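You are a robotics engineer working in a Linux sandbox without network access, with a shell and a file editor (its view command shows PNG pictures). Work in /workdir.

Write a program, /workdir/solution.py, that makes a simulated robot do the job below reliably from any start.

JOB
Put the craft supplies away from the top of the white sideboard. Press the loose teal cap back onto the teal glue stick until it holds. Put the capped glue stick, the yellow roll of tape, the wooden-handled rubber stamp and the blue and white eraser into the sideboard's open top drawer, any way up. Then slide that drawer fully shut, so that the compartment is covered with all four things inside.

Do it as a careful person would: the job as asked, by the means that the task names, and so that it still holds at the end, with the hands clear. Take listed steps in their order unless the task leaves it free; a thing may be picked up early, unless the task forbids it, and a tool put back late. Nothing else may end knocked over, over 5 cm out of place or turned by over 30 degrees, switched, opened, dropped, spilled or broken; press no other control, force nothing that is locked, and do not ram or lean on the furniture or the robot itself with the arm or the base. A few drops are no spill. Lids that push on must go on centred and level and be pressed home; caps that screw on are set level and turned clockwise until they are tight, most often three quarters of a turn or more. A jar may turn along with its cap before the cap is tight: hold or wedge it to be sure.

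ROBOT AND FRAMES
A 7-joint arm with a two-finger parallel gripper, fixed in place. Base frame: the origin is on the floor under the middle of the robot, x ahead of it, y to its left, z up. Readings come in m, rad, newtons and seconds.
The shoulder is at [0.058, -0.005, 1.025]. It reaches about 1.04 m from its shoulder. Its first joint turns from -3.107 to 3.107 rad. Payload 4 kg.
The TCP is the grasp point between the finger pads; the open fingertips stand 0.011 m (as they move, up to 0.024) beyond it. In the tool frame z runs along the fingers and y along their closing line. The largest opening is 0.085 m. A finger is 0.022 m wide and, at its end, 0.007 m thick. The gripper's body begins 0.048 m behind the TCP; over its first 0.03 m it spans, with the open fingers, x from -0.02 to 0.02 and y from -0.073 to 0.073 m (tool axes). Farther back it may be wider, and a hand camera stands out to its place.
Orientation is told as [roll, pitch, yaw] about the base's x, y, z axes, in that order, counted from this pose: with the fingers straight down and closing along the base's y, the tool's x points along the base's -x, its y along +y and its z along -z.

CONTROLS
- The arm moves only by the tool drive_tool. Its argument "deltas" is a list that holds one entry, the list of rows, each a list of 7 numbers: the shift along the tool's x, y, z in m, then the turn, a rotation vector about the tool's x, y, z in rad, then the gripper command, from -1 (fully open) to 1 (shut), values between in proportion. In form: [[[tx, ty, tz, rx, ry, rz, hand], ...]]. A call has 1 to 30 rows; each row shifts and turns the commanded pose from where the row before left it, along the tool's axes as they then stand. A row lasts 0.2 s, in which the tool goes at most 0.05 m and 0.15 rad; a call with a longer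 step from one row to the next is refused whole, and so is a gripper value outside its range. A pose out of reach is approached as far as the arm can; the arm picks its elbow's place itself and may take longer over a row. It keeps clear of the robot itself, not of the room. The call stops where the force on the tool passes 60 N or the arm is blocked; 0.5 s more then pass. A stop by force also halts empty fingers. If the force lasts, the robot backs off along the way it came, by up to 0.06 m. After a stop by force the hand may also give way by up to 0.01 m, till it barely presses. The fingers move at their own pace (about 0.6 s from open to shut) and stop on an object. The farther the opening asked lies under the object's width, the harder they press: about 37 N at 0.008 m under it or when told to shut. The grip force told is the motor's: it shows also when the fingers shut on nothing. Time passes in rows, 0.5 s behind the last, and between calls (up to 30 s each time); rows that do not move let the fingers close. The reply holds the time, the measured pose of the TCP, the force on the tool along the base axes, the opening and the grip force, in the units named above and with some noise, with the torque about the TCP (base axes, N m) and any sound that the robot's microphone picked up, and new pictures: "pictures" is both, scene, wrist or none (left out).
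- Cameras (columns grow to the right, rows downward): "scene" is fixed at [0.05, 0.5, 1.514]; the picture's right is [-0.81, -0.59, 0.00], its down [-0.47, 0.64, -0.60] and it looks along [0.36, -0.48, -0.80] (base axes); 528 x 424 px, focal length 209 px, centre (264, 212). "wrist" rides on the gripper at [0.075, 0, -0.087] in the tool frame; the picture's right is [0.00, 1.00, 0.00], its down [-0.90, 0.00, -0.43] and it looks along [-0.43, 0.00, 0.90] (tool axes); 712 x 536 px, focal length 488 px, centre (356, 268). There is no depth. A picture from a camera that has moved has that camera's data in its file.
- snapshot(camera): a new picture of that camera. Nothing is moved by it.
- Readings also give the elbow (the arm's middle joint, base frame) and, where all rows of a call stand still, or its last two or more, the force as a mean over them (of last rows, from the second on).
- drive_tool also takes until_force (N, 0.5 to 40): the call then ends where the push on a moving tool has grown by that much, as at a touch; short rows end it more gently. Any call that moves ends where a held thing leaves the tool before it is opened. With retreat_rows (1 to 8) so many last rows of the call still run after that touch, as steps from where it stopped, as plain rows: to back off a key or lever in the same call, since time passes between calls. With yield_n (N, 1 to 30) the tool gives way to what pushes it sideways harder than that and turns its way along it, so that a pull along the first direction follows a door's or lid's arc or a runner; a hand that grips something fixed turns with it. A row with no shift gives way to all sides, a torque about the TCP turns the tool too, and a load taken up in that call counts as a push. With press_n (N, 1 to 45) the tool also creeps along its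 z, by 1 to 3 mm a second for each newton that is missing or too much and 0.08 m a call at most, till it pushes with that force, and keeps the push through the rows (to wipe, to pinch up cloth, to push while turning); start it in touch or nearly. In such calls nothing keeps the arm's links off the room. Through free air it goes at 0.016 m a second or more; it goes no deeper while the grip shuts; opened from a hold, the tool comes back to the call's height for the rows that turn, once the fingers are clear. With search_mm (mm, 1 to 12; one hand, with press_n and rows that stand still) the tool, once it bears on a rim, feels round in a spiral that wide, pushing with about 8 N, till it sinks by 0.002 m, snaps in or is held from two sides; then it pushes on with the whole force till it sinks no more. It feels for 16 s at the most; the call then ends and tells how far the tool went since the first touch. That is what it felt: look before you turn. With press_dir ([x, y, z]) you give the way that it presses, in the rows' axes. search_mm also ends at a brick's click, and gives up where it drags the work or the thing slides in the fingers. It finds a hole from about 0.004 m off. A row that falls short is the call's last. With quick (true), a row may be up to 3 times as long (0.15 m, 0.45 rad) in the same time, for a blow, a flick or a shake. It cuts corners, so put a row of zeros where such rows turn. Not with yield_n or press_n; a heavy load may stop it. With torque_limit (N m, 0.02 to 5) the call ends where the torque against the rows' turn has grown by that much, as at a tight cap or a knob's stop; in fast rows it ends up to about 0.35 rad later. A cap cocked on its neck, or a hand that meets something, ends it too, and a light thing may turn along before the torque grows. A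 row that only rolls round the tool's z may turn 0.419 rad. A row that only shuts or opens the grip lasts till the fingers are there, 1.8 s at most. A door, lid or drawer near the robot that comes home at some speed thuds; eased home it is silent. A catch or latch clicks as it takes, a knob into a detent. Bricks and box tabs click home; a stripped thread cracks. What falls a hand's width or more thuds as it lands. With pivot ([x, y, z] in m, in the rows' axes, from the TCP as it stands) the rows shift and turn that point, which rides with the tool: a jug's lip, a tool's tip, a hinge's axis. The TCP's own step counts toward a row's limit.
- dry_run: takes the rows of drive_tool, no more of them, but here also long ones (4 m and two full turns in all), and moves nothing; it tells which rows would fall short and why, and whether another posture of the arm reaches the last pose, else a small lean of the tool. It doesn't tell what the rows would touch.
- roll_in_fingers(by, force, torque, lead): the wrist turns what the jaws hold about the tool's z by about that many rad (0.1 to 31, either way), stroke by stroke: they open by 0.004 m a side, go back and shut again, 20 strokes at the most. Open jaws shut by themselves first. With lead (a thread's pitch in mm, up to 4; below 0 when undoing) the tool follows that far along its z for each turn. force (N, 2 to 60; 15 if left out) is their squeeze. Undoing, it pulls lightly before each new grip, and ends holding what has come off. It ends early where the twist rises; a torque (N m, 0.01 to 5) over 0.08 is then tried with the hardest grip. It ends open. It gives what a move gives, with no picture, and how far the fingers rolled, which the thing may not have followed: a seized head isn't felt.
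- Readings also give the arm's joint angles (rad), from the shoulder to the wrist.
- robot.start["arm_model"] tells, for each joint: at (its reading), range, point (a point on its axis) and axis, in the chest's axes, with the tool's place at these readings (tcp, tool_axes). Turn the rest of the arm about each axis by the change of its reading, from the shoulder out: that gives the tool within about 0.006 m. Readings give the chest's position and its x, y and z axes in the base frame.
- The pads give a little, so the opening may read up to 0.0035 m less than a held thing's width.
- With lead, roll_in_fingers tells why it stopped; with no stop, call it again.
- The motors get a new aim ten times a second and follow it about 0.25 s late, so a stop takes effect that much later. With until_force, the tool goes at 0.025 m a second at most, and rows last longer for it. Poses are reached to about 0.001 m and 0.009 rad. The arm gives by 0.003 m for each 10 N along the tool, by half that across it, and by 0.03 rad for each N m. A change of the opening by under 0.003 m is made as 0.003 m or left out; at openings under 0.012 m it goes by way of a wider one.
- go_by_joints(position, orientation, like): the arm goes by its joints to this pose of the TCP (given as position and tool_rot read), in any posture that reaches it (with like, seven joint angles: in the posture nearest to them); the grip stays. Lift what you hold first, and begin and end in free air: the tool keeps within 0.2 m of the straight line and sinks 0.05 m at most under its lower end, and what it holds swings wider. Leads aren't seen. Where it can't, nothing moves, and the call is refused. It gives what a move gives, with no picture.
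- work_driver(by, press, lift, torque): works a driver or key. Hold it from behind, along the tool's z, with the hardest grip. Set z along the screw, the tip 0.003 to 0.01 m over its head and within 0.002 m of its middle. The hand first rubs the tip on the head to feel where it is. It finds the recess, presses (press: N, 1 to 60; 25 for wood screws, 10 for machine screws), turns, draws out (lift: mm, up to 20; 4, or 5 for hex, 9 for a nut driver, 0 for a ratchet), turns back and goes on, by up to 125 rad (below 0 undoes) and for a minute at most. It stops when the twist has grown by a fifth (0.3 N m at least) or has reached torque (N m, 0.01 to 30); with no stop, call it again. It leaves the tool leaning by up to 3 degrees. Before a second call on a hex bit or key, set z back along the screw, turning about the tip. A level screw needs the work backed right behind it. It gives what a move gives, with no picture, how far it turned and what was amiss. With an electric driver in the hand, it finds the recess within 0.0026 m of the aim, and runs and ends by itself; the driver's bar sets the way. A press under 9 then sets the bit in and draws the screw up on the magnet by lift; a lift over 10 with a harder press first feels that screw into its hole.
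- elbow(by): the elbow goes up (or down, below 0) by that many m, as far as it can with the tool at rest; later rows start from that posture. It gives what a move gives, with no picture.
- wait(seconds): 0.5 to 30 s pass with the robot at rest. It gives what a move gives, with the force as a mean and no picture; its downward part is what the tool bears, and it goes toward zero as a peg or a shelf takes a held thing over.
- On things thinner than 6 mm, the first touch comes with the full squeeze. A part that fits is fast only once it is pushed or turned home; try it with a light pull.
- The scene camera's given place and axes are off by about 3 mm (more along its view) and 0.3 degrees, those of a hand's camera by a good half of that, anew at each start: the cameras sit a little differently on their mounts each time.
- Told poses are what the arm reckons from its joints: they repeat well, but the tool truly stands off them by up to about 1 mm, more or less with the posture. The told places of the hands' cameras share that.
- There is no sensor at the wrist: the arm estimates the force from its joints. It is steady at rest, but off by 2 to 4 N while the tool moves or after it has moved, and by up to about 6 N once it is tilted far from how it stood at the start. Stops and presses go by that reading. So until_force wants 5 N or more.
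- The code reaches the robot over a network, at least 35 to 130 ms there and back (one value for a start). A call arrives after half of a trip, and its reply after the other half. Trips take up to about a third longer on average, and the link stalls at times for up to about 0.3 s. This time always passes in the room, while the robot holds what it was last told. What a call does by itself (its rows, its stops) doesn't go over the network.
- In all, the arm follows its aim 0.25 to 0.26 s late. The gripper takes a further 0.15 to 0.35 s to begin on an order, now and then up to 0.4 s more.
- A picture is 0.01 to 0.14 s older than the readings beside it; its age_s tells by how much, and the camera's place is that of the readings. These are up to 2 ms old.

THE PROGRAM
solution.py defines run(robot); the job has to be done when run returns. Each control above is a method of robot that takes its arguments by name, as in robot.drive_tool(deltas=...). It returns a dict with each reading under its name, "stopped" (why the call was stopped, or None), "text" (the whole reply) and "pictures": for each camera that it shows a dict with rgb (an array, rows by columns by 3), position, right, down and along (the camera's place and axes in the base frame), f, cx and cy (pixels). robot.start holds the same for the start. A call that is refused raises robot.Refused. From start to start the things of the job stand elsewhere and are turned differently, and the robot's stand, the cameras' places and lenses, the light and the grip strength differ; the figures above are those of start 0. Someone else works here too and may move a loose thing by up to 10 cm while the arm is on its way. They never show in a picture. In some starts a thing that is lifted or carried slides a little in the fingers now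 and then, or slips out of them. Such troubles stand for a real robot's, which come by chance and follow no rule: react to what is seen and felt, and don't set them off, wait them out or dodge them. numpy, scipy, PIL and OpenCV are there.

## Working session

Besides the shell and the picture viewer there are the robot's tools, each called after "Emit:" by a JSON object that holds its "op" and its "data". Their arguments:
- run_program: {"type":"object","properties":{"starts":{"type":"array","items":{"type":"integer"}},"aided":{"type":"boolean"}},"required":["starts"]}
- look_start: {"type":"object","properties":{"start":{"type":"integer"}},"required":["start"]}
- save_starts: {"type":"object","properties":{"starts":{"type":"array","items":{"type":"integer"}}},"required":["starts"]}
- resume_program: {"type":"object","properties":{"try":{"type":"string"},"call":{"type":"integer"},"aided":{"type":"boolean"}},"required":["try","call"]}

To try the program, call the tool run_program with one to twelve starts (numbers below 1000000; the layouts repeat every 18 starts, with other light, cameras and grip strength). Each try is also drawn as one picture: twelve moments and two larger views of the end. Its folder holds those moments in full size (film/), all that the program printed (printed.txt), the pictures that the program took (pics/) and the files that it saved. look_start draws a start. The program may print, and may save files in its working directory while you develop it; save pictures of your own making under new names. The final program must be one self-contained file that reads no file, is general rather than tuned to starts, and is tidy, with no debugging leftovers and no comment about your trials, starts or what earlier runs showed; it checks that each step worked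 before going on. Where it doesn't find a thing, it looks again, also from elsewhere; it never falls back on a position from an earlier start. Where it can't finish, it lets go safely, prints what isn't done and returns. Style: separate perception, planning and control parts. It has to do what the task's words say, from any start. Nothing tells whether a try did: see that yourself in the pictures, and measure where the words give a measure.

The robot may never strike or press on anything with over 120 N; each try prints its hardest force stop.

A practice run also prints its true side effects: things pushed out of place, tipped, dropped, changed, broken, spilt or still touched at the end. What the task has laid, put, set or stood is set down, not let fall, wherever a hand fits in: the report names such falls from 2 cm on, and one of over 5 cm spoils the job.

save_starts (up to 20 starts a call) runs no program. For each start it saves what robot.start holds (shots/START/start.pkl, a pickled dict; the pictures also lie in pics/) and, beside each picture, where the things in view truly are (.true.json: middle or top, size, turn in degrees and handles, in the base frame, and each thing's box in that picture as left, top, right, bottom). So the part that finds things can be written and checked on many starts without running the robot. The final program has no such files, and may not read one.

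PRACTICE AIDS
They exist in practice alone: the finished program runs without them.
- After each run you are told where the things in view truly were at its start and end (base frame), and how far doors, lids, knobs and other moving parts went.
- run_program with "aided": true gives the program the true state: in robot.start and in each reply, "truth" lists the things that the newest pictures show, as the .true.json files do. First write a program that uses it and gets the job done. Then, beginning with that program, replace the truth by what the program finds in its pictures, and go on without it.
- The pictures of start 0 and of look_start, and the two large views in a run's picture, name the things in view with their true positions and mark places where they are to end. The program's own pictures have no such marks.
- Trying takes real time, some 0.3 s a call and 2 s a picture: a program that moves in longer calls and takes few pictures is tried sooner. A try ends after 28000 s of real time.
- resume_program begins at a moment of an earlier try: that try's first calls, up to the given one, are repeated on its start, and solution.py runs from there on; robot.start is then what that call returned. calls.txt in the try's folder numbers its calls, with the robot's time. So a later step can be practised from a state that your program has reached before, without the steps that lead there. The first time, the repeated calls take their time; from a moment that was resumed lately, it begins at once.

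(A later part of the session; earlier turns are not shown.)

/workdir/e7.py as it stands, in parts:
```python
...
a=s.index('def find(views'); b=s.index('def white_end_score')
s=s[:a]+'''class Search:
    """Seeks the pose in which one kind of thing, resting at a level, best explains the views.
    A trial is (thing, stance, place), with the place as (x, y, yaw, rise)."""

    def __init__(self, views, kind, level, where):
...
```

View /workdir/v/b.png

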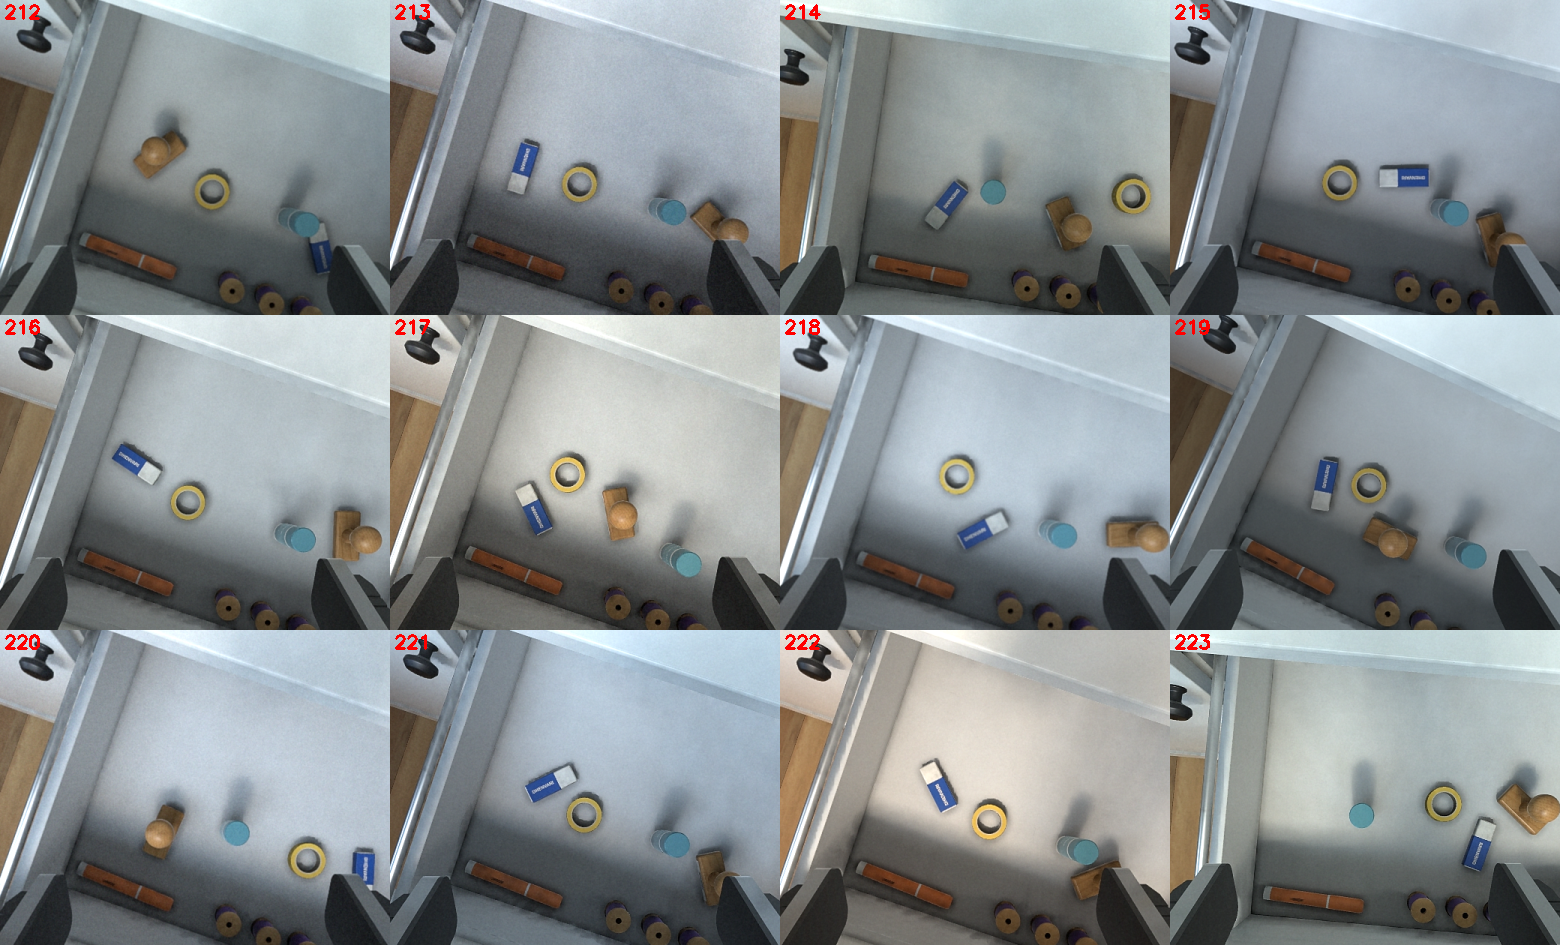

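```bash
cd /workdir && python - <<'E'
import glob,cv2,json,numpy as np
fs=sorted(glob.glob('runs/064_start222/pics/*_wrist.png'))
print([f[-13:-10] for f in fs])
ims=[]
for f in fs[9:17]:
    im=cv2.imread(f).astype(np.float32); im=np.clip(im*235/np.percentile(im,97),0,255).astype(np.uint8)
    im=cv2.resize(im,None,fx=.5,fy=.5,interpolation=cv2.INTER_AREA); cv2.putText(im,f[-13:-10],(4,18),0,.5,(0,0,255),1); ims.append(im)
cv2.imwrite('v/a.png',np.vstack([np.hstack(ims[:4]),np.hstack(ims[4:])]))
E
grep -nE "#" solution.py | grep -vE "# (=|-)" | sed -E 's/^([0-9]+):.*# /\1 /' | cut -c1-130
```

```text
['000', '003', '004', '006', '007', '011', '016', '020', '021', '046', '052', '062', '063', '065', '066', '068', '069', '070', '072', '075', '080', '093', '098', '112', '117', '129', '130']
18 Geometry and models
120 how far up the pads the point should lie
129 convex bodies as (points, has the colour)
130 ways to rest, as (rotation, period of its look about the vertical)
155 how far something under it holds it up
156 seen from several sides since it was last moved
182 heights above the stick's foot
214 standing, on either side, on end, or with its knob propped up
284 body and wrist
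285 camera
291 Perception
294 Colours as log(red/green), log(blue/green) against white: direction, tolerance on it,
295 and the strength at which a pixel counts half.
552 the part that tells a thing's two ends apart
553 for a thing that may have landed on something low
591 the label pales at a grazing angle
663 a tall thing does not land upright on another
672 it can lodge in the roll
678 the patch may not be about its middle
759 a cap's rims look a little small, and so put it too far away
904 Planning
909 from the shoulder to the wrist
913 the crowding from which a grasp leaves too thin a gap
1009 Lamps, jars and the like stand along the back of the top and at its ends, and may overhang.
1061 from where the hand comes
1082 keep off what may hold it up
1305 Steps are (share of the lean, mm outward, mm over the rim).
1335 Control
1348 step of one row
1349 the longest step once the arm has run into something
1350 how far the aim runs ahead of a blocked tool for each newton
1351 the tool axes from which readings count
1497 The job
1506 how plainly the sideboard has to show
1512 where each kind was last seen or put
1513 what is in the fingers, in the tool frame
1514 tool poses at which a grasp has failed
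1515 the kinds that have slipped, or were not as they seemed
1516 the kinds that were set down in the drawer
1634 what is in a roll's hole counts as lying on it
1743 so that the top is looked over anew
1860 a cap that slipped may sit on the stick
2002 it gets another turn once the others are away
2006 whatever went wrong, end with the hand empty and clear
```

View /workdir/v/a.png

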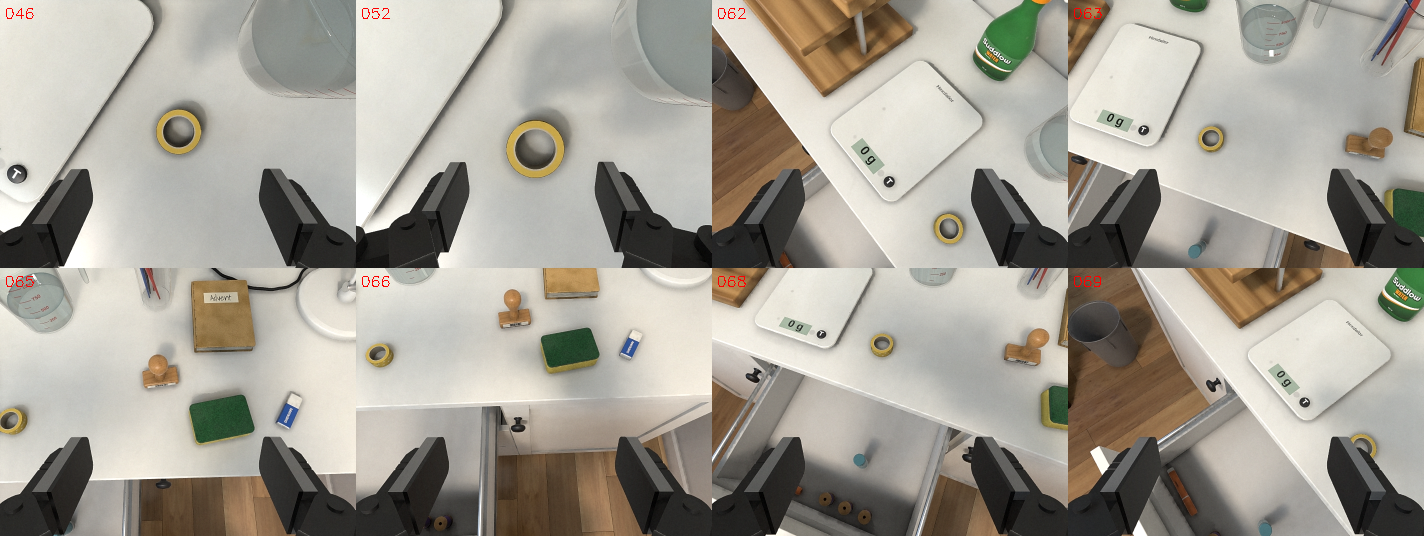

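View /workdir/runs/064_start222/film.png

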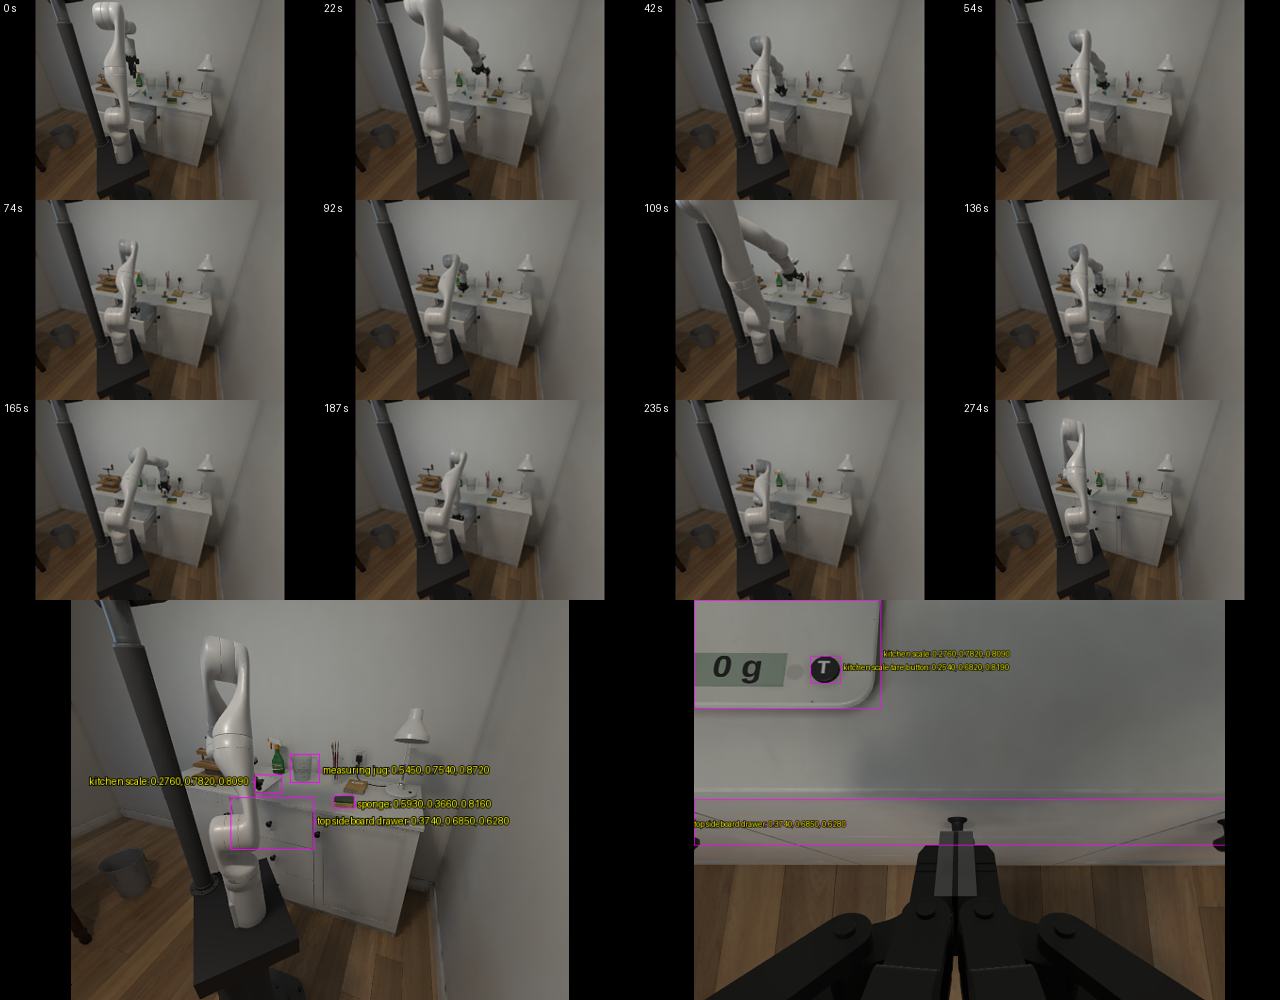

